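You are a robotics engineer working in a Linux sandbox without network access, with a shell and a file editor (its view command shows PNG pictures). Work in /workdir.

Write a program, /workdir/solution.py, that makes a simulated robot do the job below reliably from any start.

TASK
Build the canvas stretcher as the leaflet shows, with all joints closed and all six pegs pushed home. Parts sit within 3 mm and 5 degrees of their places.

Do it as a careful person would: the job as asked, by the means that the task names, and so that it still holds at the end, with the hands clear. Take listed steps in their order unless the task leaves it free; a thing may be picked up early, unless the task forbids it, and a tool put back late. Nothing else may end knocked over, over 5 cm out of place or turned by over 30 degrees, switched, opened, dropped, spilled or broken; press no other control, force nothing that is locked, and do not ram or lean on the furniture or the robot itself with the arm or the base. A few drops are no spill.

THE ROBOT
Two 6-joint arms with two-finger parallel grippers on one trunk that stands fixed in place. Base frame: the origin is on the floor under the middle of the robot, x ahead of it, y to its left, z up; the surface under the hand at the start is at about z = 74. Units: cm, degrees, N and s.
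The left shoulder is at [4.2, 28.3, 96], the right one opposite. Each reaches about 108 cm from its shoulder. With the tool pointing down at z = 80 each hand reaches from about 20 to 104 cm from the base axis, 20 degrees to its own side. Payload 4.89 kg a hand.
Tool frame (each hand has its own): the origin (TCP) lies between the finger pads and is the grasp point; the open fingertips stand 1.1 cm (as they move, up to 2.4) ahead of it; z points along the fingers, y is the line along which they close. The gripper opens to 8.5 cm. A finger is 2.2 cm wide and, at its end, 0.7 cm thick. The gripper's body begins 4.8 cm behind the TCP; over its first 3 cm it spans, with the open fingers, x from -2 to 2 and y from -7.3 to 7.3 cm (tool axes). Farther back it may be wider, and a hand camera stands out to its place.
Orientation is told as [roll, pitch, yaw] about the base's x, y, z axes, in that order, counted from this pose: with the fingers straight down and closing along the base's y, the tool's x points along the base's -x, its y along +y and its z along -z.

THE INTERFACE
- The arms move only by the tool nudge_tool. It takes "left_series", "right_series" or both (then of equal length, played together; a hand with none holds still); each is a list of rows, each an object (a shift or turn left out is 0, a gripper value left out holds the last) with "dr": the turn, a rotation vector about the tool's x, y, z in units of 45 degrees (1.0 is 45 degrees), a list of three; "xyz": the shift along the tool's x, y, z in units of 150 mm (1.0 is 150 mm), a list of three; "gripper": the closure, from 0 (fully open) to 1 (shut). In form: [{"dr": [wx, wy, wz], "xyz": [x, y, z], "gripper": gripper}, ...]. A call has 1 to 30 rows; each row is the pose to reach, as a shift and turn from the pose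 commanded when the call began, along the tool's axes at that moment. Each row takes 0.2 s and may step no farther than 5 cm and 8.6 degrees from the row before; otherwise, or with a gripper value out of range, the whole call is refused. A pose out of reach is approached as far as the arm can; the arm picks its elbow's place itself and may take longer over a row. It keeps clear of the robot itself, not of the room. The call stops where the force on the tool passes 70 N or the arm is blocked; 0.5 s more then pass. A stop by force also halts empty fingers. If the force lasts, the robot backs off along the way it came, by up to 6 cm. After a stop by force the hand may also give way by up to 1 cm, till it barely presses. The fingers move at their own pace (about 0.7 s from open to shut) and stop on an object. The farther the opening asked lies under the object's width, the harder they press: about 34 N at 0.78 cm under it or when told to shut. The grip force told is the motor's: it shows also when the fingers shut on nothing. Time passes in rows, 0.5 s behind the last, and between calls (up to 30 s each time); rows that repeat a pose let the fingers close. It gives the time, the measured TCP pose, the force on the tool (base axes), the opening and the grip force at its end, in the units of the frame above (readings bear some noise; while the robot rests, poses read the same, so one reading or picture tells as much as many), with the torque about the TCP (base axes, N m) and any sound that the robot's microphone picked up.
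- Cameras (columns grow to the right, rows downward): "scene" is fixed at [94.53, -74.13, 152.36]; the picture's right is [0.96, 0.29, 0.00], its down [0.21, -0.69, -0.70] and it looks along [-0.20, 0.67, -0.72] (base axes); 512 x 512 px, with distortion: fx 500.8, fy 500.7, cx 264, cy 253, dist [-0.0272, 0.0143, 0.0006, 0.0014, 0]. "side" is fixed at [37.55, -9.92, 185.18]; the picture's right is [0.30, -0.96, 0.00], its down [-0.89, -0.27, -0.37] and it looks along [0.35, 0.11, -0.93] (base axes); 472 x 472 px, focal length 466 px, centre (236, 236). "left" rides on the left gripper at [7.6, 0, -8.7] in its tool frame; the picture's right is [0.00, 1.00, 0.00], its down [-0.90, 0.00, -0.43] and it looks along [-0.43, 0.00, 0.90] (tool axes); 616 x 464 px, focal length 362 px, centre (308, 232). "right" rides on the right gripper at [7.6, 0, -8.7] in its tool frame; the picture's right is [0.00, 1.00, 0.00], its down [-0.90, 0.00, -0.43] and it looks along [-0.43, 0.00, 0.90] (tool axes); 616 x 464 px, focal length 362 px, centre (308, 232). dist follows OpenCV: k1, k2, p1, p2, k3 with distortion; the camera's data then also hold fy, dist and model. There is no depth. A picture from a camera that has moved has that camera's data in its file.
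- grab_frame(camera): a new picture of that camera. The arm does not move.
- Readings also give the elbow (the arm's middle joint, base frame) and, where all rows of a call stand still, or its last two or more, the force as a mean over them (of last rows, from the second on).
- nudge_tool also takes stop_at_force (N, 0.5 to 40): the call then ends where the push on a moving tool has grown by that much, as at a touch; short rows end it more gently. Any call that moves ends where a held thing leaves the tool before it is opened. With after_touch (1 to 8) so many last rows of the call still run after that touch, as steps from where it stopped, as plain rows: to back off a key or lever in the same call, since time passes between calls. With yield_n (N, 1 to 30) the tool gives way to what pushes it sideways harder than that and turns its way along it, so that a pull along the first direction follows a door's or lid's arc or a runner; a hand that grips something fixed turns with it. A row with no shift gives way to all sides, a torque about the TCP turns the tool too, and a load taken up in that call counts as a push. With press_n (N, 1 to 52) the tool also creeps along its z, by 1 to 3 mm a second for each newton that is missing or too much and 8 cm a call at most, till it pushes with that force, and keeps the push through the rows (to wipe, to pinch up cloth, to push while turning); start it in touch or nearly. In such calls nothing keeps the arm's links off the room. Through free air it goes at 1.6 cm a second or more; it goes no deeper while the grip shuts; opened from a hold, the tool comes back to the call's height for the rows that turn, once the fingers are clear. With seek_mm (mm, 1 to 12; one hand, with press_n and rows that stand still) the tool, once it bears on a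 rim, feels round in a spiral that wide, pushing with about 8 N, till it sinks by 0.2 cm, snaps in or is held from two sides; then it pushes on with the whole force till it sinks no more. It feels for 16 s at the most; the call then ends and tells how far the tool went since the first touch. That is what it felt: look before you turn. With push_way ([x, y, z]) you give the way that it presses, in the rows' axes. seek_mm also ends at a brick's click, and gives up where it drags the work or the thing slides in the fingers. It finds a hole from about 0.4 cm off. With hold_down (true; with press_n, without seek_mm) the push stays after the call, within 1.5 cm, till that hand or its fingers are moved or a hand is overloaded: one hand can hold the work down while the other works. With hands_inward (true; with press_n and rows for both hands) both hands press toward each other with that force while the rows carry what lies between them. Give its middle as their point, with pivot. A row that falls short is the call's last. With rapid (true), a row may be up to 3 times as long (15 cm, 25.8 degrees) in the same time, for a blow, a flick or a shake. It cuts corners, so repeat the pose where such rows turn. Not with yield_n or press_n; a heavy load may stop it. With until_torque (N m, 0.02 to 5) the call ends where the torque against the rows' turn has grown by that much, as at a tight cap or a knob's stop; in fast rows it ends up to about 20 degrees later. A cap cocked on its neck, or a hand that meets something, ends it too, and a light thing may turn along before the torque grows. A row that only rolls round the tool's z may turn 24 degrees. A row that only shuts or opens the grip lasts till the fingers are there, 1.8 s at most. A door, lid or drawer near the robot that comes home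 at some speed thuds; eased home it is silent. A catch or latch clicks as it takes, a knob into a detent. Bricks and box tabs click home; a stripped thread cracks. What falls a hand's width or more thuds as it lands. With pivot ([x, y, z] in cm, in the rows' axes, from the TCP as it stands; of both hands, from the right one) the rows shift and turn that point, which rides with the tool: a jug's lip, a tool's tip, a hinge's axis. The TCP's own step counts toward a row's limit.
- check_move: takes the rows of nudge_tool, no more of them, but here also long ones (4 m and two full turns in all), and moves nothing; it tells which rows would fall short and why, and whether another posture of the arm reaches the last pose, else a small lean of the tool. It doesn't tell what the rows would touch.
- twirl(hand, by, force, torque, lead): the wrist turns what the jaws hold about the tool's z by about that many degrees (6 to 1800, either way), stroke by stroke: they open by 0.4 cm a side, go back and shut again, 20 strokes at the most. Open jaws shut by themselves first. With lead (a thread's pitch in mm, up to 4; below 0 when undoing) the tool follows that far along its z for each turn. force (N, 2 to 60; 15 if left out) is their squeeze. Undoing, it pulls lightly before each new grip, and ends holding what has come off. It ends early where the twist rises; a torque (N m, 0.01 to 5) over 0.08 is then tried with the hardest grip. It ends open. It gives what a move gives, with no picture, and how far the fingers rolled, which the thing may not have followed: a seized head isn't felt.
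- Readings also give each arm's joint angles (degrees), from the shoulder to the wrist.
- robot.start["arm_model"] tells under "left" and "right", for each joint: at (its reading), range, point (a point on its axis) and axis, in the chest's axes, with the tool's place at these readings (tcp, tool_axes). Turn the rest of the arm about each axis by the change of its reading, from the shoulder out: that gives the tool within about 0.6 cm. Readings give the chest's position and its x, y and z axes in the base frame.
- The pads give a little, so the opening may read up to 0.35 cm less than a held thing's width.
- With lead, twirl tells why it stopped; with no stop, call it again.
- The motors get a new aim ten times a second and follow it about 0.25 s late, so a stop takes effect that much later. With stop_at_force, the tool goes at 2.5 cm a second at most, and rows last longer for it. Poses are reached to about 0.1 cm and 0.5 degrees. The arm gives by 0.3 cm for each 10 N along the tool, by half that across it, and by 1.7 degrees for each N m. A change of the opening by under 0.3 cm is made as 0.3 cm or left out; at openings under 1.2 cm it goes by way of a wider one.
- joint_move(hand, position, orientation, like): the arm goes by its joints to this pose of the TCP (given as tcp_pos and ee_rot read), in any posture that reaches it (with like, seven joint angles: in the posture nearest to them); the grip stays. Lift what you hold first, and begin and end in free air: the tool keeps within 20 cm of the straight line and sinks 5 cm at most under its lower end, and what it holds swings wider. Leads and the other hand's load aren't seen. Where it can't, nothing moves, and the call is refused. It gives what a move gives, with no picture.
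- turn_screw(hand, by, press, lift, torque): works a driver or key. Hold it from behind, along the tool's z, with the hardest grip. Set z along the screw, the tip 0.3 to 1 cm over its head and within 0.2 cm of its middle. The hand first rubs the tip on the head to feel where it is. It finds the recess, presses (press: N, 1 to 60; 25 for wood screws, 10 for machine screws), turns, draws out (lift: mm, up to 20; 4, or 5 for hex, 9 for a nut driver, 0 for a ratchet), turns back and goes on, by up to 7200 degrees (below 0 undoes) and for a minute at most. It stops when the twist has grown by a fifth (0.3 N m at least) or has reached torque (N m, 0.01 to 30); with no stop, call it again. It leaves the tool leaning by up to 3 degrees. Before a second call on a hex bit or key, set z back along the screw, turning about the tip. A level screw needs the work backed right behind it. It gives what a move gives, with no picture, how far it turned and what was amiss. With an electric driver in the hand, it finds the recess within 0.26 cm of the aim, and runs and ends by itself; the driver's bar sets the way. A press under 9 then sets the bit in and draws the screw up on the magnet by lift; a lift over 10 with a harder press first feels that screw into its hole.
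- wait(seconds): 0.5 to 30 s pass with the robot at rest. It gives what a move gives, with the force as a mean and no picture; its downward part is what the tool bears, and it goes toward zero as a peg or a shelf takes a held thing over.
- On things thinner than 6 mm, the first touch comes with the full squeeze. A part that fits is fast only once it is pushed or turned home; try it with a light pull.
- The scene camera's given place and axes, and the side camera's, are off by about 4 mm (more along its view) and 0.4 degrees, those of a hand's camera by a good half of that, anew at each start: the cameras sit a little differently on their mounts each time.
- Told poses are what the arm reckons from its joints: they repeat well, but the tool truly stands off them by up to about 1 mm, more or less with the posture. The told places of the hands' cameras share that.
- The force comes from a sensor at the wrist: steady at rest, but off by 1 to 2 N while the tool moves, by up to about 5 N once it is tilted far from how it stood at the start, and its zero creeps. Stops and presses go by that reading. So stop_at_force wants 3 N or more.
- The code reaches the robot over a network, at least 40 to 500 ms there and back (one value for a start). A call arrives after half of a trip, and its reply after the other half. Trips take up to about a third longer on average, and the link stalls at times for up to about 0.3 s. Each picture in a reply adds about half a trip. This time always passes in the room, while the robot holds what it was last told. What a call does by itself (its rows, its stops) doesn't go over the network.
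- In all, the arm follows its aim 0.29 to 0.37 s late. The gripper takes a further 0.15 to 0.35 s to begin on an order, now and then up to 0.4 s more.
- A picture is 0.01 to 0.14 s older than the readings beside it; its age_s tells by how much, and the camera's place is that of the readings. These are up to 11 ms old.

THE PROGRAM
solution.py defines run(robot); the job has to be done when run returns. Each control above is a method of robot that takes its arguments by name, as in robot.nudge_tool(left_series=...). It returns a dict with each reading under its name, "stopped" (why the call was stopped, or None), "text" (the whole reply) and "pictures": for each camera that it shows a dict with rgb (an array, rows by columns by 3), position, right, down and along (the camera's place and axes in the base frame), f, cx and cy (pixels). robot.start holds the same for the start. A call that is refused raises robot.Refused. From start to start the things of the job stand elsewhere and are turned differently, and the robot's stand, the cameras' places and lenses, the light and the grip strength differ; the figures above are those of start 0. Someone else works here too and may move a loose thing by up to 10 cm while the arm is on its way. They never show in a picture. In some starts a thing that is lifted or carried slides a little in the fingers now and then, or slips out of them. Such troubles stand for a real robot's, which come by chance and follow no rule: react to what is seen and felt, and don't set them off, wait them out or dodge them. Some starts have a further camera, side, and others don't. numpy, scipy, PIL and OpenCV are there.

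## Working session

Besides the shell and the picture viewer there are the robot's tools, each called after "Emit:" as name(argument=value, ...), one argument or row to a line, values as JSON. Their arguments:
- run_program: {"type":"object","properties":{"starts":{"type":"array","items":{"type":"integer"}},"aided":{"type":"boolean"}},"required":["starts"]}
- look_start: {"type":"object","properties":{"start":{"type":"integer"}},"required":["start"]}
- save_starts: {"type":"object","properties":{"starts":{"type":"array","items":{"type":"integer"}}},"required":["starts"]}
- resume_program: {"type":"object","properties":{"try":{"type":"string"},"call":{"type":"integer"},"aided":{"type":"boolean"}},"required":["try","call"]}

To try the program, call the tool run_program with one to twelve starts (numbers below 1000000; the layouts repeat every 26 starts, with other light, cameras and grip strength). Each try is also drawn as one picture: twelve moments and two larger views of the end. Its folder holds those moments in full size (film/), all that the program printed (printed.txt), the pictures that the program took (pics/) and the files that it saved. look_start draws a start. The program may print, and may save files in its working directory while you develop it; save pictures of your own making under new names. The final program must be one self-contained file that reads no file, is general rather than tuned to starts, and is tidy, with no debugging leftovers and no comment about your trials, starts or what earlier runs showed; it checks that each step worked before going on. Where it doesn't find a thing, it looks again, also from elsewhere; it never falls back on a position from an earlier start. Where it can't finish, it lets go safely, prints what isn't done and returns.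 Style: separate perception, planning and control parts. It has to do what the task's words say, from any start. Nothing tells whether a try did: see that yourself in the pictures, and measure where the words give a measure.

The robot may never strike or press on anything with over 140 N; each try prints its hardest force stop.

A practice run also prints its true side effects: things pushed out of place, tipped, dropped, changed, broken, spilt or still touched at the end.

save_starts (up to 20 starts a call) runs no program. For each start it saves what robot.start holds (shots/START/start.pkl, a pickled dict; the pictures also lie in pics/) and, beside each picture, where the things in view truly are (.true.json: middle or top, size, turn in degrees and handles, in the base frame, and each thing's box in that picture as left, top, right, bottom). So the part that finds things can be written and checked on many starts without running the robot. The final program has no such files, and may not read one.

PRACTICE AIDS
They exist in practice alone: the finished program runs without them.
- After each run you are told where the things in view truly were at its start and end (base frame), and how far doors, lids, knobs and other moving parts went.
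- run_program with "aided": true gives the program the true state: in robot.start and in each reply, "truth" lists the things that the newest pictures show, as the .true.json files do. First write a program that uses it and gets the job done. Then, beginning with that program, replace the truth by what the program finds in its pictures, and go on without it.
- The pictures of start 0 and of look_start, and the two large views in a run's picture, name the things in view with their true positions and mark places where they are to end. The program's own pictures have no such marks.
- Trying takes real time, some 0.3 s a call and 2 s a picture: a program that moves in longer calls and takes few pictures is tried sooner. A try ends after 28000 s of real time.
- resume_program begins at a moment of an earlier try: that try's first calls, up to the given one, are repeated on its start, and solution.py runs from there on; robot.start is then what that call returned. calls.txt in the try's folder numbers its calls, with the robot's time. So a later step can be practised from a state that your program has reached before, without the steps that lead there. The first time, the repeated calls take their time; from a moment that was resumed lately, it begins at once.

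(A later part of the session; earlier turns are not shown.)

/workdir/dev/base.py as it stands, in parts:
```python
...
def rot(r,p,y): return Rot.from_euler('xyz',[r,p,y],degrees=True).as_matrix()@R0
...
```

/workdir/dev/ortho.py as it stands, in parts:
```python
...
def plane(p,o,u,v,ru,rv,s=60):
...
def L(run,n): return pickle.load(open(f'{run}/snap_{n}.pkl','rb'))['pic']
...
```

View /workdir/view/a.png

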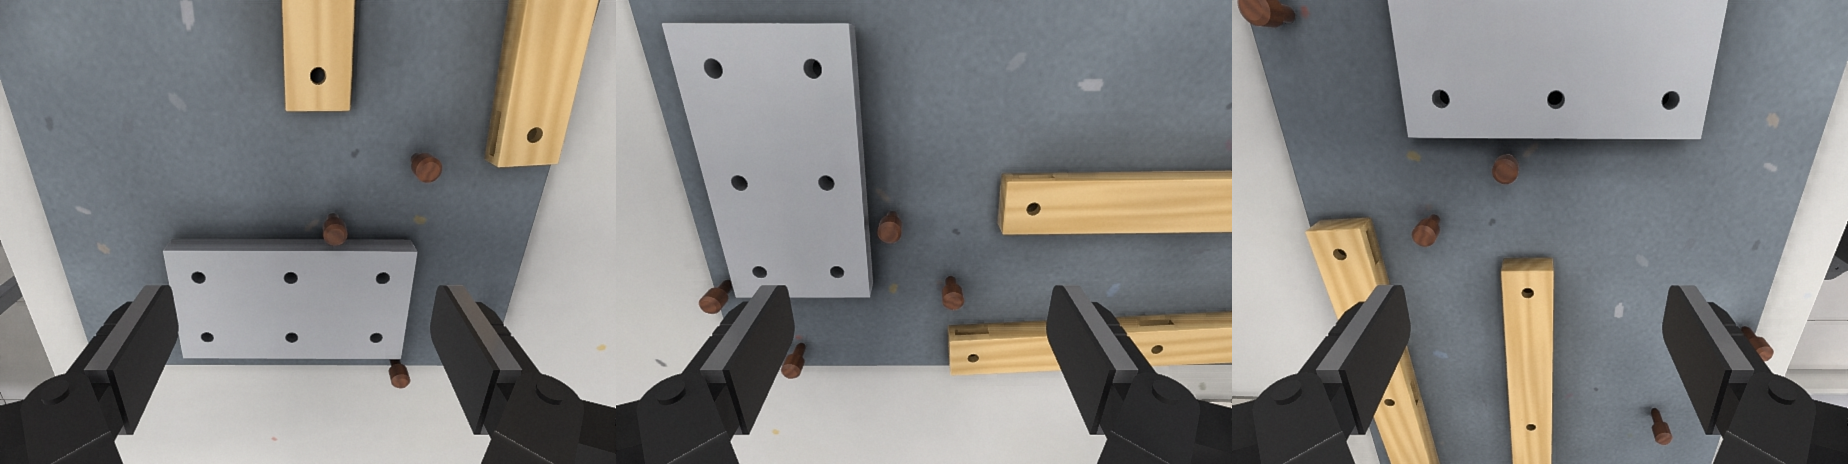

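```bash
mkdir -p /workdir/src; cd /workdir; cat > src/00_head.py <<'E'
"""Builds the canvas stretcher: two long bars, three short bars, six pegs.

Lengths are in cm, angles in degrees, forces in N. A pose is a 4 x 4 matrix in the base frame.
"""
import itertools

import cv2
import numpy as np
from scipy import ndimage
from scipy.spatial import ConvexHull
from scipy.spatial.transform import Rotation

E
cat > src/10_geometry.py <<'E'

# ======================================================================================
# Geometry and the sizes of things
# ======================================================================================

UP = np.array([0.0, 0.0, 1.0])
TOOL_DOWN = np.diag([-1.0, 1.0, -1.0])

TABLE_Z = 74.0
BOARD_LENGTH, BOARD_WIDTH, BOARD_THICK = 88.0, 32.0, 0.9
BAR_WIDTH, BAR_THICK = 3.4, 1.8
MORTISE_PITCH = 13.3
SHOULDER, TENON_HOLE, TENON_TIP = 8.7, 10.4, 11.75
PEG_LENGTH, PEG_HEAD, PEG_RADIUS, SHANK_RADIUS = 2.8, 1.2, 0.7, 0.39


def unit(v):
    v = np.asarray(v, float)
    return v / np.maximum(np.linalg.norm(v, axis=-1, keepdims=True), 1e-12)


def turn(axis, degrees):
    return Rotation.from_rotvec(unit(axis) * np.radians(degrees)).as_matrix()


def make_pose(place=(0, 0, 0), axes=None):
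    pose = np.eye(4)
    pose[:3, 3] = place
    if axes is not None:
        pose[:3, :3] = axes
    return pose


def flat_pose(x, y, z, yaw=0.0):
    return make_pose((x, y, z), turn(UP, yaw))


def inverse(pose):
    return make_pose(-pose[:3, :3].T @ pose[:3, 3], pose[:3, :3].T)


def carry(pose, points):
    return np.asarray(points, float) @ pose[:3, :3].T + pose[:3, 3]


def shifted(pose, by):
    """The pose moved by a vector given in the base frame."""
    return make_pose(by) @ pose


def from_twist(twist):
    return make_pose(twist[:3], Rotation.from_rotvec(twist[3:], degrees=True).as_matrix())


def to_twist(pose):
    return np.r_[pose[:3, 3], Rotation.from_matrix(pose[:3, :3]).as_rotvec(degrees=True)]


def difference(a, b):
    """Distance and angle between two poses."""
    twist = to_twist(inverse(a) @ b)
    return np.linalg.norm(twist[:3]), np.linalg.norm(twist[3:])


def heading(v):
    return np.degrees(np.arctan2(v[1], v[0]))


def level(yaw):
    return np.array([np.cos(np.radians(yaw)), np.sin(np.radians(yaw)), 0.0])


def wrap(degrees, period=360.0):
    return (degrees + period / 2) % period - period / 2


def slope(v):
    """Angle between a unit vector and straight up."""
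    return np.degrees(np.arccos(np.clip(v[2], -1, 1)))


def circle(radius, height, count):
    angle = (np.arange(count) + 0.5) * 2 * np.pi / count
    return np.c_[radius * np.cos(angle), radius * np.sin(angle), np.full(count, height)]


class Shape:
    """A rigid body made of boxes (centre, half sizes), with round holes (x, y, z, radius)."""

    def __init__(self, name, boxes, holes=(), spacing=0.5):
        self.name = name
        self.boxes = [(np.array(c, float), np.array(h, float)) for c, h in boxes]
        self.holes = np.array(holes, float).reshape(-1, 4)
        self.corners = np.array([c + h * s for c, h in self.boxes
                                 for s in itertools.product((-1, 1), repeat=3)])
        self.edges = self._edge_samples(spacing)

    def _edge_samples(self, spacing):
        """Points on the box edges, each with its direction and its two faces' normals."""
        rows, eye = [], np.eye(3)
        for centre, half in self.boxes:
            for a, b, c in ((0, 1, 2), (1, 2, 0), (2, 0, 1)):
                reach = half[a] - 0.35
                if reach <= 0:
                    continue
                steps = np.linspace(-reach, reach, min(int(2 * reach / spacing) + 1, 60))
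                for sb, sc in itertools.product((-1, 1), repeat=2):
                    corner = centre + sb * half[b] * eye[b] + sc * half[c] * eye[c]
                    rows += [(corner + s * eye[a], eye[a], sb * eye[b], sc * eye[c]) for s in steps]
        return np.array(rows)

    def distance(self, local):
        """Signed distance of points given in the shape's own frame."""
        best = np.full(local.shape[:-1], np.inf)
        for centre, half in self.boxes:
            q = np.abs(local - centre) - half
            best = np.minimum(best, np.linalg.norm(np.maximum(q, 0), axis=-1) + np.minimum(q.max(-1), 0))
        return best

    def ray_entry(self, origin, rays):
        """How many ray lengths lie before the shape is met (inf for a miss), in its own frame."""
        best = np.full(len(rays), np.inf)
        scale = 1 / np.where(np.abs(rays) < 1e-9, 1e-9, rays)
        for centre, half in self.boxes:
            a, b = (centre - half - origin) * scale, (centre + half - origin) * scale
            near, far = np.minimum(a, b).max(1), np.maximum(a, b).min(1)
            best = np.minimum(best, np.where((near < far) & (far > 0), near, np.inf))
        return best


LONG = Shape("long bar", [((0, 0, 0), (15.0, BAR_WIDTH / 2, BAR_THICK / 2))],
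             [(k * MORTISE_PITCH, 0, BAR_THICK / 2, 0.41) for k in (-1, 0, 1)])
SHORT = Shape("short bar",
              [((0, 0, 0), (SHOULDER, BAR_WIDTH / 2, BAR_THICK / 2))]
              + [((k * (SHOULDER + TENON_TIP) / 2, 0, 0), ((TENON_TIP - SHOULDER) / 2, 1.2, 0.3)) for k in (-1, 1)],
              [(k * TENON_HOLE, 0, 0.3, 0.42) for k in (-1, 1)])
RACK = Shape("peg rack", [((0, 0, -0.85), (7.5, 4.5, 0.85))],
             [(5.5 * i, 2.5 * j, 0, 0.42) for i in (-1, 0, 1) for j in (-1, 1)])
PEG = Shape("peg", [((0, 0, PEG_LENGTH - PEG_HEAD / 2), (PEG_RADIUS, PEG_RADIUS, PEG_HEAD / 2)),
                    ((0, 0, 0.8), (SHANK_RADIUS, SHANK_RADIUS, 0.8))])


class Thing:
    """A shape at a pose. A bar's x runs along it; a peg's z runs from its tip to its head."""

    def __init__(self, shape, pose):
        self.shape, self.pose = shape, pose

    @property
    def middle(self):
        return carry(self.pose, (0, 0, PEG_LENGTH / 2) if self.shape is PEG else (0, 0, 0))

    def distance(self, points):
        return self.shape.distance(carry(inverse(self.pose), points))

    def ray_entry(self, origin, rays):
        return self.shape.ray_entry(carry(inverse(self.pose), origin), rays @ self.pose[:3, :3])


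def tip_reach(opening):
    """How far the fingertips stand ahead of the TCP."""
    return float(np.interp(opening, (0, 1.3, 2.3, 3.4, 4.7, 5.9, 7.2, 8.5),
                           (2.43, 2.45, 2.41, 2.33, 2.15, 1.92, 1.57, 1.1)))


def finger_boxes(opening):
    """One finger as (x half width, y from, y to, z from, z to): pad, its back, knuckle, links."""
    inner, tip = opening / 2, tip_reach(opening)
    outer = 6.3 + 0.15 * opening
    return [(1.1, inner, inner + 0.75, tip - 3.8, tip),
            (0.8, inner + 0.75, inner + 1.3, tip - 3.8, tip - 0.6),
            (1.9, inner, inner + 1.5, tip - 5.4, tip - 3.7),
            (1.4, inner + 1.3, inner + 3.2, tip - 5.9, tip - 4.3),
            (1.9, 0.0, (inner + 3.2 + outer) / 2, -7.5, tip - 5.9),
            (1.9, 0.0, outer, -10.0, tip - 7.4)]
E
cat > dev/test_core.py <<'E'
import sys; sys.path.insert(0,'dev')
exec(open('src/00_head.py').read()+open('src/10_geometry.py').read())
from ortho import *
R='runs/007_start0'
i1=plane(L(R,'c3'),[79,-37,76.6],[1,0,0],[0,1,0],(-12,12),(-8,7),35)
i2=plane(L(R,'c1'),[79,-37,76.6],[1,0,0],[0,1,0],(-12,12),(-8,7),35)
cv2.imwrite('view/a.png',np.hstack([i1,i2])[:,:,::-1])
E
python3 dev/test_core.py
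```

```text
(no output)
```

View /workdir/view/a.png

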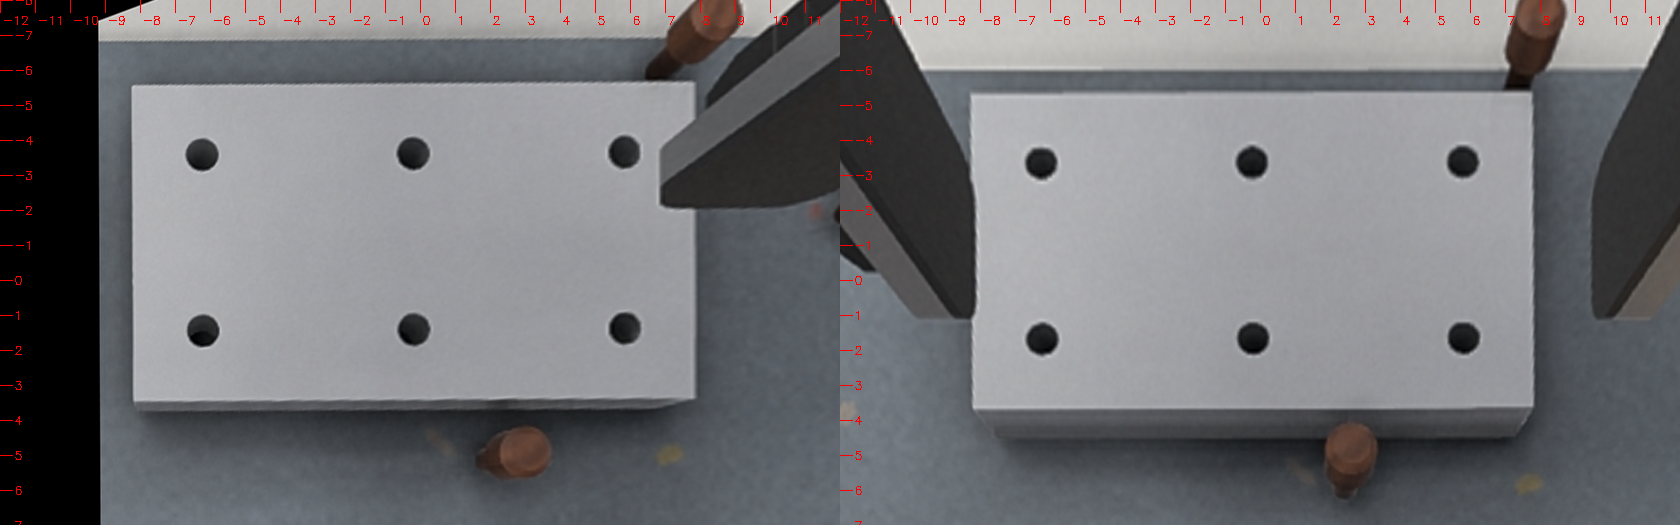

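```bash
cd /workdir; python3 - <<'E'
s=open('src/10_geometry.py').read()
s=s.replace("(7.5, 4.5, 0.85))]","(8.0, 4.5, 0.85))]").replace("(5.5 * i, 2.5 * j, 0, 0.42)","(6.0 * i, 2.5 * j, 0, 0.45)")
open('src/10_geometry.py','w').write(s)
E
cat > src/20_view.py <<'E'


# ======================================================================================
# Perception: pictures, and models fitted to their edges
# ======================================================================================

def white_balance(rgb):
    """Channel gains that make the bright, nearly grey parts of a picture (table, wall) grey."""
    pixels = cv2.blur(rgb.astype(np.float32), (5, 5)).reshape(-1, 3) + 1
    usable = pixels[pixels.max(1) < 252] if (pixels.max(1) < 252).any() else pixels
    grey = np.median(usable[usable[:, 1] >= np.percentile(usable[:, 1], 65)], axis=0)
    return (grey[1] / grey).astype(np.float32)


def told_camera_pose(picture):
    left, _, right = np.linalg.svd(np.c_[picture["right"], picture["down"], picture["along"]])
    return make_pose(picture["position"], left @ right)


class View:
    """One picture with its camera. `mount` is the hand's Mount for a hand camera, else None."""

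    def __init__(self, picture, gains, mount=None, opening=None):
        self.rgb = picture["rgb"].astype(np.float32) * gains
        self.told = told_camera_pose(picture)
        self.mount = mount
        self.focal = np.array([picture["f"], picture.get("fy") or picture["f"]], float)
        self.centre = np.array([picture["cx"], picture["cy"]], float) - 0.5
        self.dist = None if picture.get("dist") is None else np.array(picture["dist"], float)
        self.size = np.array(self.rgb.shape[1::-1])
        red, green, blue = np.moveaxis(self.rgb, 2, 0)
        self.channels = {"warm": red - blue, "light": np.ascontiguousarray(green), "red": red - green}
        soft = np.log(cv2.GaussianBlur(self.rgb, (0, 0), 0.8) + 4)
        redness, yellowness = soft[..., 0] - soft[..., 1], soft[..., 1] - soft[..., 2]
        lit = soft[..., 0] > np.log(30)
        self.wood = lit & (yellowness > 0.17) & (redness > 0.05) & (redness < 0.8 * yellowness)
        self.brown = lit & (redness > 0.17) & (redness > 1.05 * yellowness) & (yellowness > -0.02)
        self.open = np.ones(self.rgb.shape[:2], np.uint8)
        if mount is not None:
            self._mask_fingers(opening)

    @property
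    def pose(self):
        return self.told if self.mount is None else self.told @ self.mount.correction

    @property
    def tool(self):
        """The tool's pose at the time of the picture."""
        return self.told @ inverse(self.mount.told)

    def _mask_fingers(self, opening):
        tool = self.tool
        for half, y0, y1, z0, z1 in finger_boxes(opening):
            for side in (-1, 1):
                corners = np.array(list(itertools.product((-half, half), (side * y0, side * y1), (z0, z1))))
                pixels = np.clip(self.project(carry(tool, corners)), -3000, 3000).astype(np.int32)
                cv2.fillConvexPoly(self.open, cv2.convexHull(pixels), 0)
        margin = 7 if self.mount.calibrated else 25
        self.open = cv2.erode(self.open, np.ones((margin, margin), np.uint8))

    def project(self, points, pose=None):
        pose = self.pose if pose is None else pose
        local = (np.asarray(points, float) - pose[:3, 3]) @ pose[:3, :3]
        flat = local[..., :2] / np.maximum(local[..., 2:], 0.5)
        if self.dist is not None:
            k1, k2, p1, p2, k3 = self.dist
            x, y = np.moveaxis(np.clip(flat, -1.2, 1.2), -1, 0)
            r2 = x * x + y * y
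            gain = 1 + r2 * (k1 + r2 * (k2 + r2 * k3))
            flat = np.stack([x * gain + 2 * p1 * x * y + p2 * (r2 + 2 * x * x),
                             y * gain + 2 * p2 * x * y + p1 * (r2 + 2 * y * y)], -1)
        return flat * self.focal + self.centre

    def rays(self, pixels):
        """Directions through pixels, scaled to unit depth."""
        flat = (np.asarray(pixels, float).reshape(-1, 2) - self.centre) / self.focal
        if self.dist is not None:
            flat = cv2.undistortPoints(flat[:, None], np.eye(3), self.dist)[:, 0]
        return np.c_[flat, np.ones(len(flat))] @ self.pose[:3, :3].T

    def on_plane(self, pixels, height):
        rays, origin = self.rays(pixels), self.pose[:3, 3]
        return origin + rays * ((height - origin[2]) / np.minimum(rays[:, 2], -1e-3))[:, None]

    def depth(self, points):
        return (np.asarray(points, float) - self.pose[:3, 3]) @ self.pose[:3, 2]

    def sample(self, image, pixels, border=cv2.BORDER_REPLICATE):
        pixels = np.asarray(pixels, np.float32)
        grid = pixels if pixels.ndim == 3 else pixels.reshape(-1, 1, 2)
        if grid.size == 0:
            return np.zeros(pixels.shape[:-1], np.float32)
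        values = cv2.remap(image.astype(np.float32, copy=False), grid, None, cv2.INTER_LINEAR, borderMode=border)
        return values.reshape(pixels.shape[:-1] + image.shape[2:])

    def shows(self, pixels):
        """Which pixels are inside the picture and not covered by the fingers."""
        index = np.round(np.clip(pixels, -1, self.size)).astype(int)
        inside = np.all((index >= 1) & (index < self.size - 1), axis=-1)
        index = np.clip(index, 0, self.size - 1)
        return inside & (self.open[index[..., 1], index[..., 0]] > 0)

    def unhidden(self, points, things):
        """Which points are in sight, with none of the things in front of them."""
        origin = self.pose[:3, 3]
        seen = self.shows(self.project(points)) & (self.depth(points) > 2)
        limit = 1 - 0.1 / np.linalg.norm(points - origin, axis=1)
        for thing in things:
            seen &= thing.ray_entry(origin, points - origin) > limit
        return seen


class Mount:
    """Where a hand camera sits: as the robot tells it, and the measured correction to that."""

    def __init__(self, told):
        self.told = told
        self.correction = np.eye(4)
        self.calibrated = False


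def image_normals(view, points, tangents, outwards):
    """Pixels of edge points and the unit normals there that point off the body."""
    pixels = view.project(points)
    along = unit(view.project(points + 0.05 * tangents) - pixels)
    normals = np.c_[along[:, 1], -along[:, 0]]
    sign = np.sum(normals * (view.project(points + 0.05 * outwards) - pixels), axis=1)
    return pixels, normals * np.where(sign < 0, -1, 1)[:, None]


def box_outline(view, thing, others):
    """A bar's outline where no wood lies beside it, or the rim of the rack's top."""
    points, tangents, first, second = np.moveaxis(thing.shape.edges, 1, 0)
    axes, origin = thing.pose[:3, :3], view.pose[:3, 3]
    sight = unit(carry(inverse(thing.pose), origin) - points)
    a, b = np.sum(sight * first, 1), np.sum(sight * second, 1)
    keep = (points[:, 2] > -1e-6) if thing.shape is RACK else (a > 0) != (b > 0)
    outwards = np.where((a > 0)[:, None], first * np.abs(b)[:, None] + second * a[:, None],
                        second * np.abs(a)[:, None] + first * b[:, None])
    if thing.shape is RACK:
        outwards = (first + second) * (1, 1, 0)
    points, world = points[keep], carry(thing.pose, points[keep])
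    pixels, normals = image_normals(view, world, tangents[keep] @ axes.T, unit(outwards[keep]) @ axes.T)
    keep = view.unhidden(world, [thing] + others)
    if thing.shape is not RACK:
        for offset in (1.5, 4.0):
            rays = view.rays(pixels + offset * normals)
            for other in [thing] + [o for o in others if o.shape is not RACK]:
                keep &= np.isinf(other.ray_entry(origin, rays))
    return points[keep], pixels[keep], normals[keep]


def hole_outline(view, thing, others):
    """The rims of a thing's holes, with normals that point into the hole."""
    ring = circle(1.0, 0.0, 12)
    points = np.concatenate([hole[:3] + hole[3] * ring for hole in thing.shape.holes])
    radial = np.tile(ring, (len(thing.shape.holes), 1)) @ thing.pose[:3, :3].T
    world = carry(thing.pose, points)
    pixels, normals = image_normals(view, world, np.cross(thing.pose[:3, 2], radial), -radial)
    keep = view.unhidden(world, [thing] + others)
    return points[keep], pixels[keep], normals[keep]


PEG_HEAD_RINGS = np.r_[circle(0.5, PEG_LENGTH, 48), circle(PEG_RADIUS, PEG_LENGTH - 0.15, 48),
                       circle(PEG_RADIUS, PEG_LENGTH - PEG_HEAD, 48)]
PEG_SHANK_RINGS = np.r_[circle(SHANK_RADIUS, PEG_LENGTH - PEG_HEAD, 48), circle(SHANK_RADIUS, 0.3, 48),
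                        circle(0.24, 0.0, 48)]


def peg_hulls(view, pose):
    """The convex outlines of head and shank, each as (model points, pixels), counterclockwise."""
    hulls = []
    for rings in (PEG_HEAD_RINGS, PEG_SHANK_RINGS):
        pixels = view.project(carry(pose, rings))
        order = ConvexHull(pixels, qhull_options="QJ").vertices
        hulls.append((rings[order], pixels[order]))
    return hulls


def peg_outline(view, thing, others):
    """A peg's outline: those of head and shank, less what lies within the other."""
    hulls, rows = peg_hulls(view, thing.pose), []
    for (model, pixels), (_, neighbour) in zip(hulls, hulls[::-1]):
        model, pixels = np.r_[model, model[:1]], np.r_[pixels, pixels[:1]]
        arc = np.r_[0, np.cumsum(np.linalg.norm(np.diff(pixels, axis=0), axis=1))]
        at = (np.arange(28) + 0.5) * arc[-1] / 28
        index = np.clip(np.searchsorted(arc, at) - 1, 0, len(arc) - 2)
        share = ((at - arc[index]) / np.maximum(arc[index + 1] - arc[index], 1e-9))[:, None]
        points = model[index] * (1 - share) + model[index + 1] * share
        along = unit(pixels[index + 1] - pixels[index])
        normals = np.c_[along[:, 1], -along[:, 0]]
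        at = view.project(carry(thing.pose, points))
        clear = np.array([cv2.pointPolygonTest(neighbour.astype(np.float32), tuple(p), True) < -1.0
                          for p in at + 1.5 * normals])
        clear &= view.unhidden(carry(thing.pose, points), others)
        rows.append((points[clear], at[clear], normals[clear]))
    return tuple(np.concatenate(column) for column in zip(*rows))


def find_edges(view, channel, pixels, normals, radius, least):
    """Along each normal, the place where the channel falls most steeply, and whether it is clear."""
    steps = np.arange(-np.ceil(radius) - 2, np.ceil(radius) + 2.01, 0.5)
    lines = pixels[:, None] + steps[None, :, None] * normals[:, None]
    side = normals[:, None, ::-1] * (0.8, -0.8)
    profile = sum(view.sample(view.channels[channel], lines + k * side) for k in (-1, 0, 1)) / 3
    fall = -2 * ndimage.gaussian_filter1d(profile, 1.6, axis=1, order=1, mode="nearest")
    usable = view.shows(lines) & (np.abs(steps) <= radius)
    peaks = usable & (fall >= np.roll(fall, 1, 1)) & (fall > np.roll(fall, -1, 1)) & (fall > least)
    best = np.argmax(np.where(peaks, fall * (1 - 0.5 * (steps / radius) ** 2), -1), axis=1)
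    best = np.clip(best, 1, len(steps) - 2)
    rows = np.arange(len(pixels))
    before, at, after = (fall[rows, best + k] for k in (-1, 0, 1))
    offset = steps[best] + 0.25 * (before - after) / np.minimum(before - 2 * at + after, -1e-6)
    found = pixels + np.clip(offset, -radius - 1, radius + 1)[:, None] * normals
    return found, peaks[rows, best] & view.shows(found + 2 * normals) & view.shows(found - 2 * normals)


def match_edges(view, thing, others, reach):
    """Pairs model edge points with picture edges within `reach` cm.

    Returns model points, normals, matched pixels, weights, and how many points were tried.
    """
    scale = view.focal[0] / max(view.depth(thing.middle), 8.0)
    radius = float(np.clip(reach * scale, 1.5, 40))
    if thing.shape is PEG:
        sets = [(peg_outline(view, thing, others), "red", radius, 1.5, 1.0)]
    else:
        channel = "light" if thing.shape is RACK else "warm"
        sets = [(box_outline(view, thing, others), channel, radius, 4.0, 0.5 if thing.shape is RACK else 1.0)]
        if reach <= 0.4 and scale > 6:
            sets.append((hole_outline(view, thing, others), "light", min(radius, 0.3 * scale), 6.0, 1.5))
    rows, tried = [(np.zeros((0, 3)), np.zeros((0, 2)), np.zeros((0, 2)), np.zeros(0))], 0
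    for (points, pixels, normals), channel, within, least, weight in sets:
        if len(points):
            found, good = find_edges(view, channel, pixels, normals, within, least)
            rows.append((points[good], normals[good], found[good], np.full(good.sum(), weight)))
            tried += len(points)
    return (*(np.concatenate(column) for column in zip(*rows)), tried)


def robust_solve(residuals, weights, values, spread, floor, rounds=4):
    """Gauss-Newton with Cauchy weights and a zero-mean prior of the given spread on the values."""
    values = values.copy()
    for _ in range(rounds):
        base = residuals(values)
        slopes = np.stack([(residuals(values + 1e-3 * e) - base) / 1e-3 for e in np.eye(len(values))], 1)
        scale = max(1.5 * np.median(np.abs(base)), floor)
        weight = weights / (1 + (base / (1.5 * scale)) ** 2) / (3 * scale) ** 2
        normal = slopes.T @ (weight[:, None] * slopes) + np.diag(1 / spread ** 2)
        values -= np.linalg.solve(normal, slopes.T @ (weight * base) + values / spread ** 2)
    return values


ON_LEVEL = np.array([3.0, 3.0, 0.003, 0.01, 0.01, 20.0])
ANY_POSE = np.array([3.0, 3.0, 1.0, 15.0, 5.0, 20.0])
COARSE, FINE = (1.5, 0.8, 0.4, 0.2, 0.1), (0.4, 0.2, 0.1)


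def fit_thing(thing, views, others=(), spread=ON_LEVEL, reaches=FINE):
    """Fits a thing's pose to its edges in the views.

    `spread` tells how freely it may shift along and turn about its own axes. Returns the fitted
    Thing, the share of its visible edge points that lie on picture edges, and their number.
    """
    start, twist = thing.pose, np.zeros(6)
    others = [o for o in others if o is not thing]
    hits = tried = 0
    for reach in reaches:
        current = Thing(thing.shape, start @ from_twist(twist))
        matches = [(view, match_edges(view, current, others, reach)) for view in views]
        tried = sum(match[4] for _, match in matches)
        weights = np.concatenate([match[3] for _, match in matches])
        if len(weights) < 6:
            return current, 0.0, 0

        def residuals(values):
            pose = start @ from_twist(values)
            return np.concatenate([np.sum((view.project(carry(pose, points)) - found) * normals, axis=1)
                                   for view, (points, normals, found, _, _) in matches])

        twist = robust_solve(residuals, weights, twist, np.asarray(spread, float), 0.25)
        hits = int(np.sum(np.abs(residuals(twist)) < 1.0))
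    return Thing(thing.shape, start @ from_twist(twist)), hits / max(tried, 1), hits


def calibrate_mount(mount, views, target, others):
    """Finds a hand camera's true place from views of one still thing under different wrist turns.

    Returns the refitted thing and the poorest view's share of edge points that fit.
    """
    start, values = target.pose, np.zeros(12)
    spread = np.r_[[0.2] * 3, [0.3] * 3, 2.0, 2.0, 0.05, 0.05, 0.05, 10.0]
    others = [o for o in others if o is not target]
    shares = [0.0]
    for reach in (1.0, 0.6, 0.4, 0.2, 0.1, 0.1):
        mount.correction = from_twist(values[:6])
        target = Thing(target.shape, start @ from_twist(values[6:]))
        matches = [(view, match_edges(view, target, others, reach)) for view in views]
        matches = [(view, match) for view, match in matches if match[4] >= 20]
        if len(matches) < 3 or sum(len(match[3]) for _, match in matches) < 60:
            return target, 0.0

        def errors(v):
            correction, pose = from_twist(v[:6]), start @ from_twist(v[6:])
            return [np.sum((view.project(carry(pose, points), view.told @ correction) - found) * normals, axis=1)
                    for view, (points, normals, found, _, _) in matches]

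        weights = np.concatenate([match[3] for _, match in matches])
        values = robust_solve(lambda v: np.concatenate(errors(v)), weights, values, spread, 0.3)
        shares = [np.sum(np.abs(e) < 1.5) / match[4] for e, (_, match) in zip(errors(values), matches)]
    mount.correction = from_twist(values[:6])
    return Thing(target.shape, start @ from_twist(values[6:])), min(shares)
E
cat > dev/lib.py <<'E'
import glob,sys,pickle
sys.path.insert(0,'/workdir/dev')
exec(''.join(open(f).read() for f in sorted(glob.glob('/workdir/src/*.py'))))
np.set_printoptions(precision=3,suppress=True,linewidth=200)
import base as _b, data
def toolpose(st,h): return make_pose(st[h+'_tcp_pos'],_b.rot(*st[h+'_ee_rot']))
def draw(view,things,others=(),scale=2,reach=0.1):
    im=np.clip(view.rgb,0,255).astype(np.uint8); im[view.open==0]=im[view.open==0]//2+np.array([0,40,0],np.uint8)
    im=cv2.resize(im,None,fx=scale,fy=scale,interpolation=cv2.INTER_CUBIC)
    for t in things:
        o=[x for x in list(things)+list(others) if x is not t]
        sets=[peg_outline(view,t,o)] if t.shape is PEG else [box_outline(view,t,o),hole_outline(view,t,o)]
        for _,px,_ in sets:
            for p in px: cv2.circle(im,tuple(np.round(((p+0.5)*scale-0.5)*16).astype(int).tolist()),16,(255,0,255),-1,cv2.LINE_AA,4)
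    return im
def show(ims,cols=2,name='a'):
    ims=list(ims)
    while len(ims)%cols: ims.append(ims[0]*0)
    cv2.imwrite(f'/workdir/view/{name}.png',np.vstack([np.hstack(ims[i:i+cols]) for i in range(0,len(ims),cols)])[:,:,::-1])
E
cat > dev/t1.py <<'E'
from lib import *
import time
st=data.start(0); gains=white_balance(st['pictures']['right']['rgb'])
D=[pickle.load(open(f'runs/007_start0/snap_c{i}.pkl','rb')) for i in range(21)]
tw=np.array([to_twist(inverse(toolpose(d['last'],'right'))@told_camera_pose(d['pic'])) for d in D]); print(tw.mean(0),tw.std(0))
for mode in ('cam','tool'):
    m=Mount(from_twist(tw.mean(0)))
    V=[View(d['pic'],gains,m,8.5) for d in D]
    if mode=='tool':
        for v,d in zip(V,D): v.told=toolpose(d['last'],'right')@m.told
    rack=Thing(RACK,flat_pose(79,-38,76.6,0))
    t=time.time(); r,sh=calibrate_mount(m,V[:7],rack,[]); print(mode,to_twist(m.correction),to_twist(r.pose),sh,time.time()-t)
    for i,v in enumerate(V):
        o=[]
        for th in (r,Thing(LONG,flat_pose(80.4,-10.1,75.8,91))):
            f,q,n=fit_thing(th,[v],reaches=COARSE); o.append(f'{f.pose[:2,3]} {heading(f.pose[:3,0]):.2f} {q:.2f} {n}')
        if i not in range(8,13): print(i,o)
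    if mode=='cam':
        m.calibrated=True
        V=[View(d['pic'],gains,m,8.5) for d in D]
        L=fit_thing(Thing(LONG,flat_pose(80.4,-10.1,75.8,91)),V)[0]
        show([draw(V[i],[r,L],scale=1.5) for i in (3,17)])
E
cd /workdir; PYTHONPATH=dev python3 dev/t1.py
```

```text
Traceback (most recent call last):
  File "/workdir/dev/t1.py", line 1, in <module>
    from lib import *
  File "/workdir/dev/lib.py", line 3, in <module>
    exec(''.join(open(f).read() for f in sorted(glob.glob('/workdir/src/*.py'))))
    ~~~~^^^^^^^^^^^^^^^^^^^^^^^^^^^^^^^^^^^^^^^^^^^^^^^^^^^^^^^^^^^^^^^^^^^^^^^^^
  File "<string>", line 7, in <module>
ModuleNotFoundError: No module named 'cv2'
```

View /workdir/view/a.png

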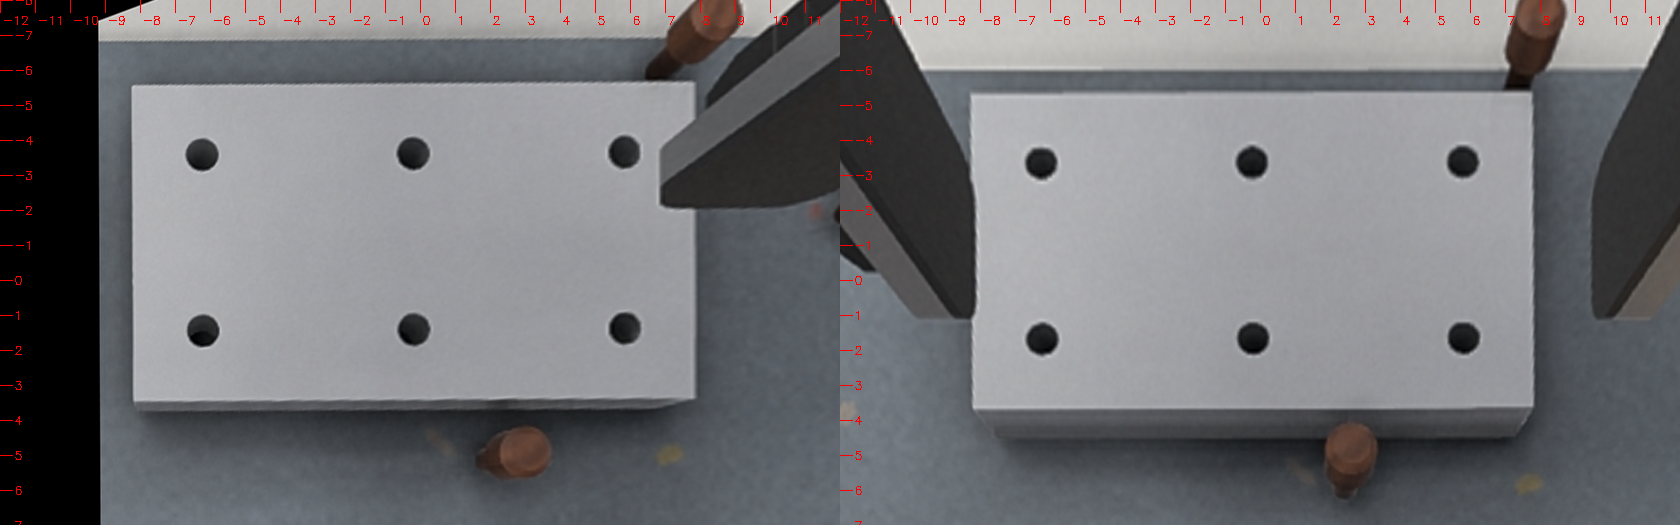

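```bash
cd /workdir; python3 dev/t1.py
```

```text
[  7.551  -0.015  -8.718 -19.993 -20.01   88.415] [0.04  0.054 0.015 0.049 0.053 0.042]
cam [0.079 0.149 0.125 0.123 0.205 0.08 ] [ 78.94  -37.93   76.602   0.013  -0.026  -0.275] 0.9933774834437086 0.11085224151611328
0 ['[ 78.941 -37.929] -0.29 0.99 156', '[ 80.503 -10.041] 90.32 0.95 52']
1 ['[ 78.943 -37.933] -0.29 1.00 152', '[ 80.477 -10.047] 90.41 1.00 38']
2 ['[ 78.952 -37.949] -0.24 1.00 145', '[ 80.457 -10.051] 90.59 1.00 59']
3 ['[ 78.922 -37.914] -0.26 0.99 150', '[80.469 -9.991] 90.44 0.97 74']
4 ['[ 78.943 -37.935] -0.24 1.00 127', '[ 80.445 -10.011] 90.58 1.00 50']
5 ['[ 78.943 -37.932] -0.24 1.00 91', '[80.465 -9.996] 90.46 0.95 82']
6 ['[ 78.942 -37.925] -0.27 1.00 134', '[ 80.473 -10.014] 90.46 0.87 39']
7 ['[ 78.955 -37.95 ] -0.29 1.00 160', '[ 80.495 -10.029] 90.42 1.00 100']
13 ['[ 78.932 -37.923] -0.30 1.00 160', '[ 80.467 -10.022] 90.42 0.99 98']
14 ['[ 78.934 -37.953] -0.27 0.98 154', '[ 80.396 -10.017] 90.84 1.00 54']
15 ['[ 78.915 -37.963] -0.27 1.00 127', '[ 80.479 -10.056] 90.44 0.99 83']
16 ['[ 78.94 -37.93] -0.27 0.00 0', '[ 80.471 -10.082] 90.23 0.96 90']
17 ['[ 78.94 -37.93] -0.27 0.00 0', '[ 80.433 -10.065] 90.47 0.81 52']
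18 ['[ 78.94 -37.93] -0.27 0.00 0', '[ 80.424 -10.092] 90.41 0.89 82']
19 ['[ 78.94 -37.93] -0.27 0.00 0', '[ 80.4 -10.1] 91.00 0.00 0']
20 ['[ 78.94 -37.93] -0.27 0.00 0', '[ 80.4 -10.1] 91.00 0.00 0']
tool [ 0.095  0.073  0.125 -0.024  0.188  0.093] [ 78.95  -38.01   76.606  -0.007  -0.002  -0.272] 0.9933774834437086 0.12160754203796387
0 ['[ 78.963 -38.009] -0.28 0.99 156', '[ 80.562 -10.118] 90.22 0.95 52']
1 ['[ 78.96  -37.994] -0.27 1.00 152', '[ 80.484 -10.099] 90.44 0.97 37']
2 ['[ 78.943 -38.022] -0.36 1.00 145', '[ 80.451 -10.125] 90.59 1.00 59']
3 ['[ 78.96  -38.023] -0.34 0.99 150', '[ 80.511 -10.106] 90.43 0.97 74']
4 ['[ 78.946 -38.012] -0.22 1.00 127', '[ 80.447 -10.087] 90.57 1.00 50']
5 ['[ 78.933 -38.012] -0.29 1.00 91', '[ 80.48  -10.085] 90.40 0.95 82']
6 ['[ 78.945 -38.001] -0.26 1.00 134', '[ 80.451 -10.066] 90.54 0.87 39']
7 ['[ 78.945 -38.002] -0.25 1.00 160', '[ 80.471 -10.096] 90.45 1.00 100']
13 ['[ 78.968 -37.991] -0.23 1.00 160', '[ 80.489 -10.108] 90.45 0.99 98']
14 ['[ 78.916 -38.036] -0.29 0.99 155', '[ 80.426 -10.12 ] 90.72 1.00 54']
15 ['[ 78.927 -38.014] -0.27 1.00 127', '[ 80.505 -10.125] 90.41 0.99 83']
16 ['[ 78.95 -38.01] -0.27 0.00 0', '[ 80.504 -10.172] 90.27 0.98 92']
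17 ['[ 78.95 -38.01] -0.27 0.00 0', '[ 80.477 -10.18 ] 90.43 0.81 52']
18 ['[ 78.95 -38.01] -0.27 0.00 0', '[ 80.474 -10.173] 90.62 0.91 84']
19 ['[ 78.95 -38.01] -0.27 0.00 0', '[ 80.4 -10.1] 91.00 0.00 0']
20 ['[ 78.95 -38.01] -0.27 0.00 0', '[ 80.4 -10.1] 91.00 0.00 0']
```

```bash
cd /workdir; sed -i 's/V\[:7\]/V[:8]+V[14:16]/; s/for mode in (.cam.,.tool.)/for mode in ("tool",)/; s/if mode==.cam.:/if 0:/' dev/t1.py; python3 dev/t1.py | head -12
```

```text
[  7.551  -0.015  -8.718 -19.993 -20.01   88.415] [0.04  0.054 0.015 0.049 0.053 0.042]
tool [ 0.06   0.077  0.162  0.032  0.296 -0.043] [ 78.971 -38.015  76.559   0.01    0.002  -0.106] 0.9808917197452229 0.1480405330657959
0 ['[ 78.986 -38.016] -0.15 0.99 156', '[ 80.516 -10.118] 90.37 0.95 52']
1 ['[ 78.984 -37.997] -0.12 1.00 152', '[ 80.426 -10.096] 90.60 1.00 37']
2 ['[ 78.967 -38.025] -0.18 1.00 145', '[ 80.386 -10.126] 90.75 0.98 58']
3 ['[ 78.985 -38.027] -0.16 0.99 150', '[ 80.442 -10.114] 90.58 0.96 73']
4 ['[ 78.971 -38.015] -0.04 1.00 127', '[ 80.369 -10.106] 90.78 1.00 50']
5 ['[ 78.955 -38.012] -0.13 1.00 91', '[ 80.418 -10.112] 90.58 0.95 82']
6 ['[ 78.962 -38.007] -0.10 1.00 134', '[ 80.414 -10.088] 90.66 0.87 39']
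7 ['[ 78.968 -38.012] -0.09 1.00 160', '[ 80.43  -10.122] 90.61 1.00 100']
13 ['[ 78.992 -38.003] -0.08 1.00 160', '[ 80.448 -10.125] 90.61 0.99 98']
14 ['[ 78.955 -38.018] -0.12 0.99 155', '[ 80.307 -10.148] 90.99 0.98 53']
```

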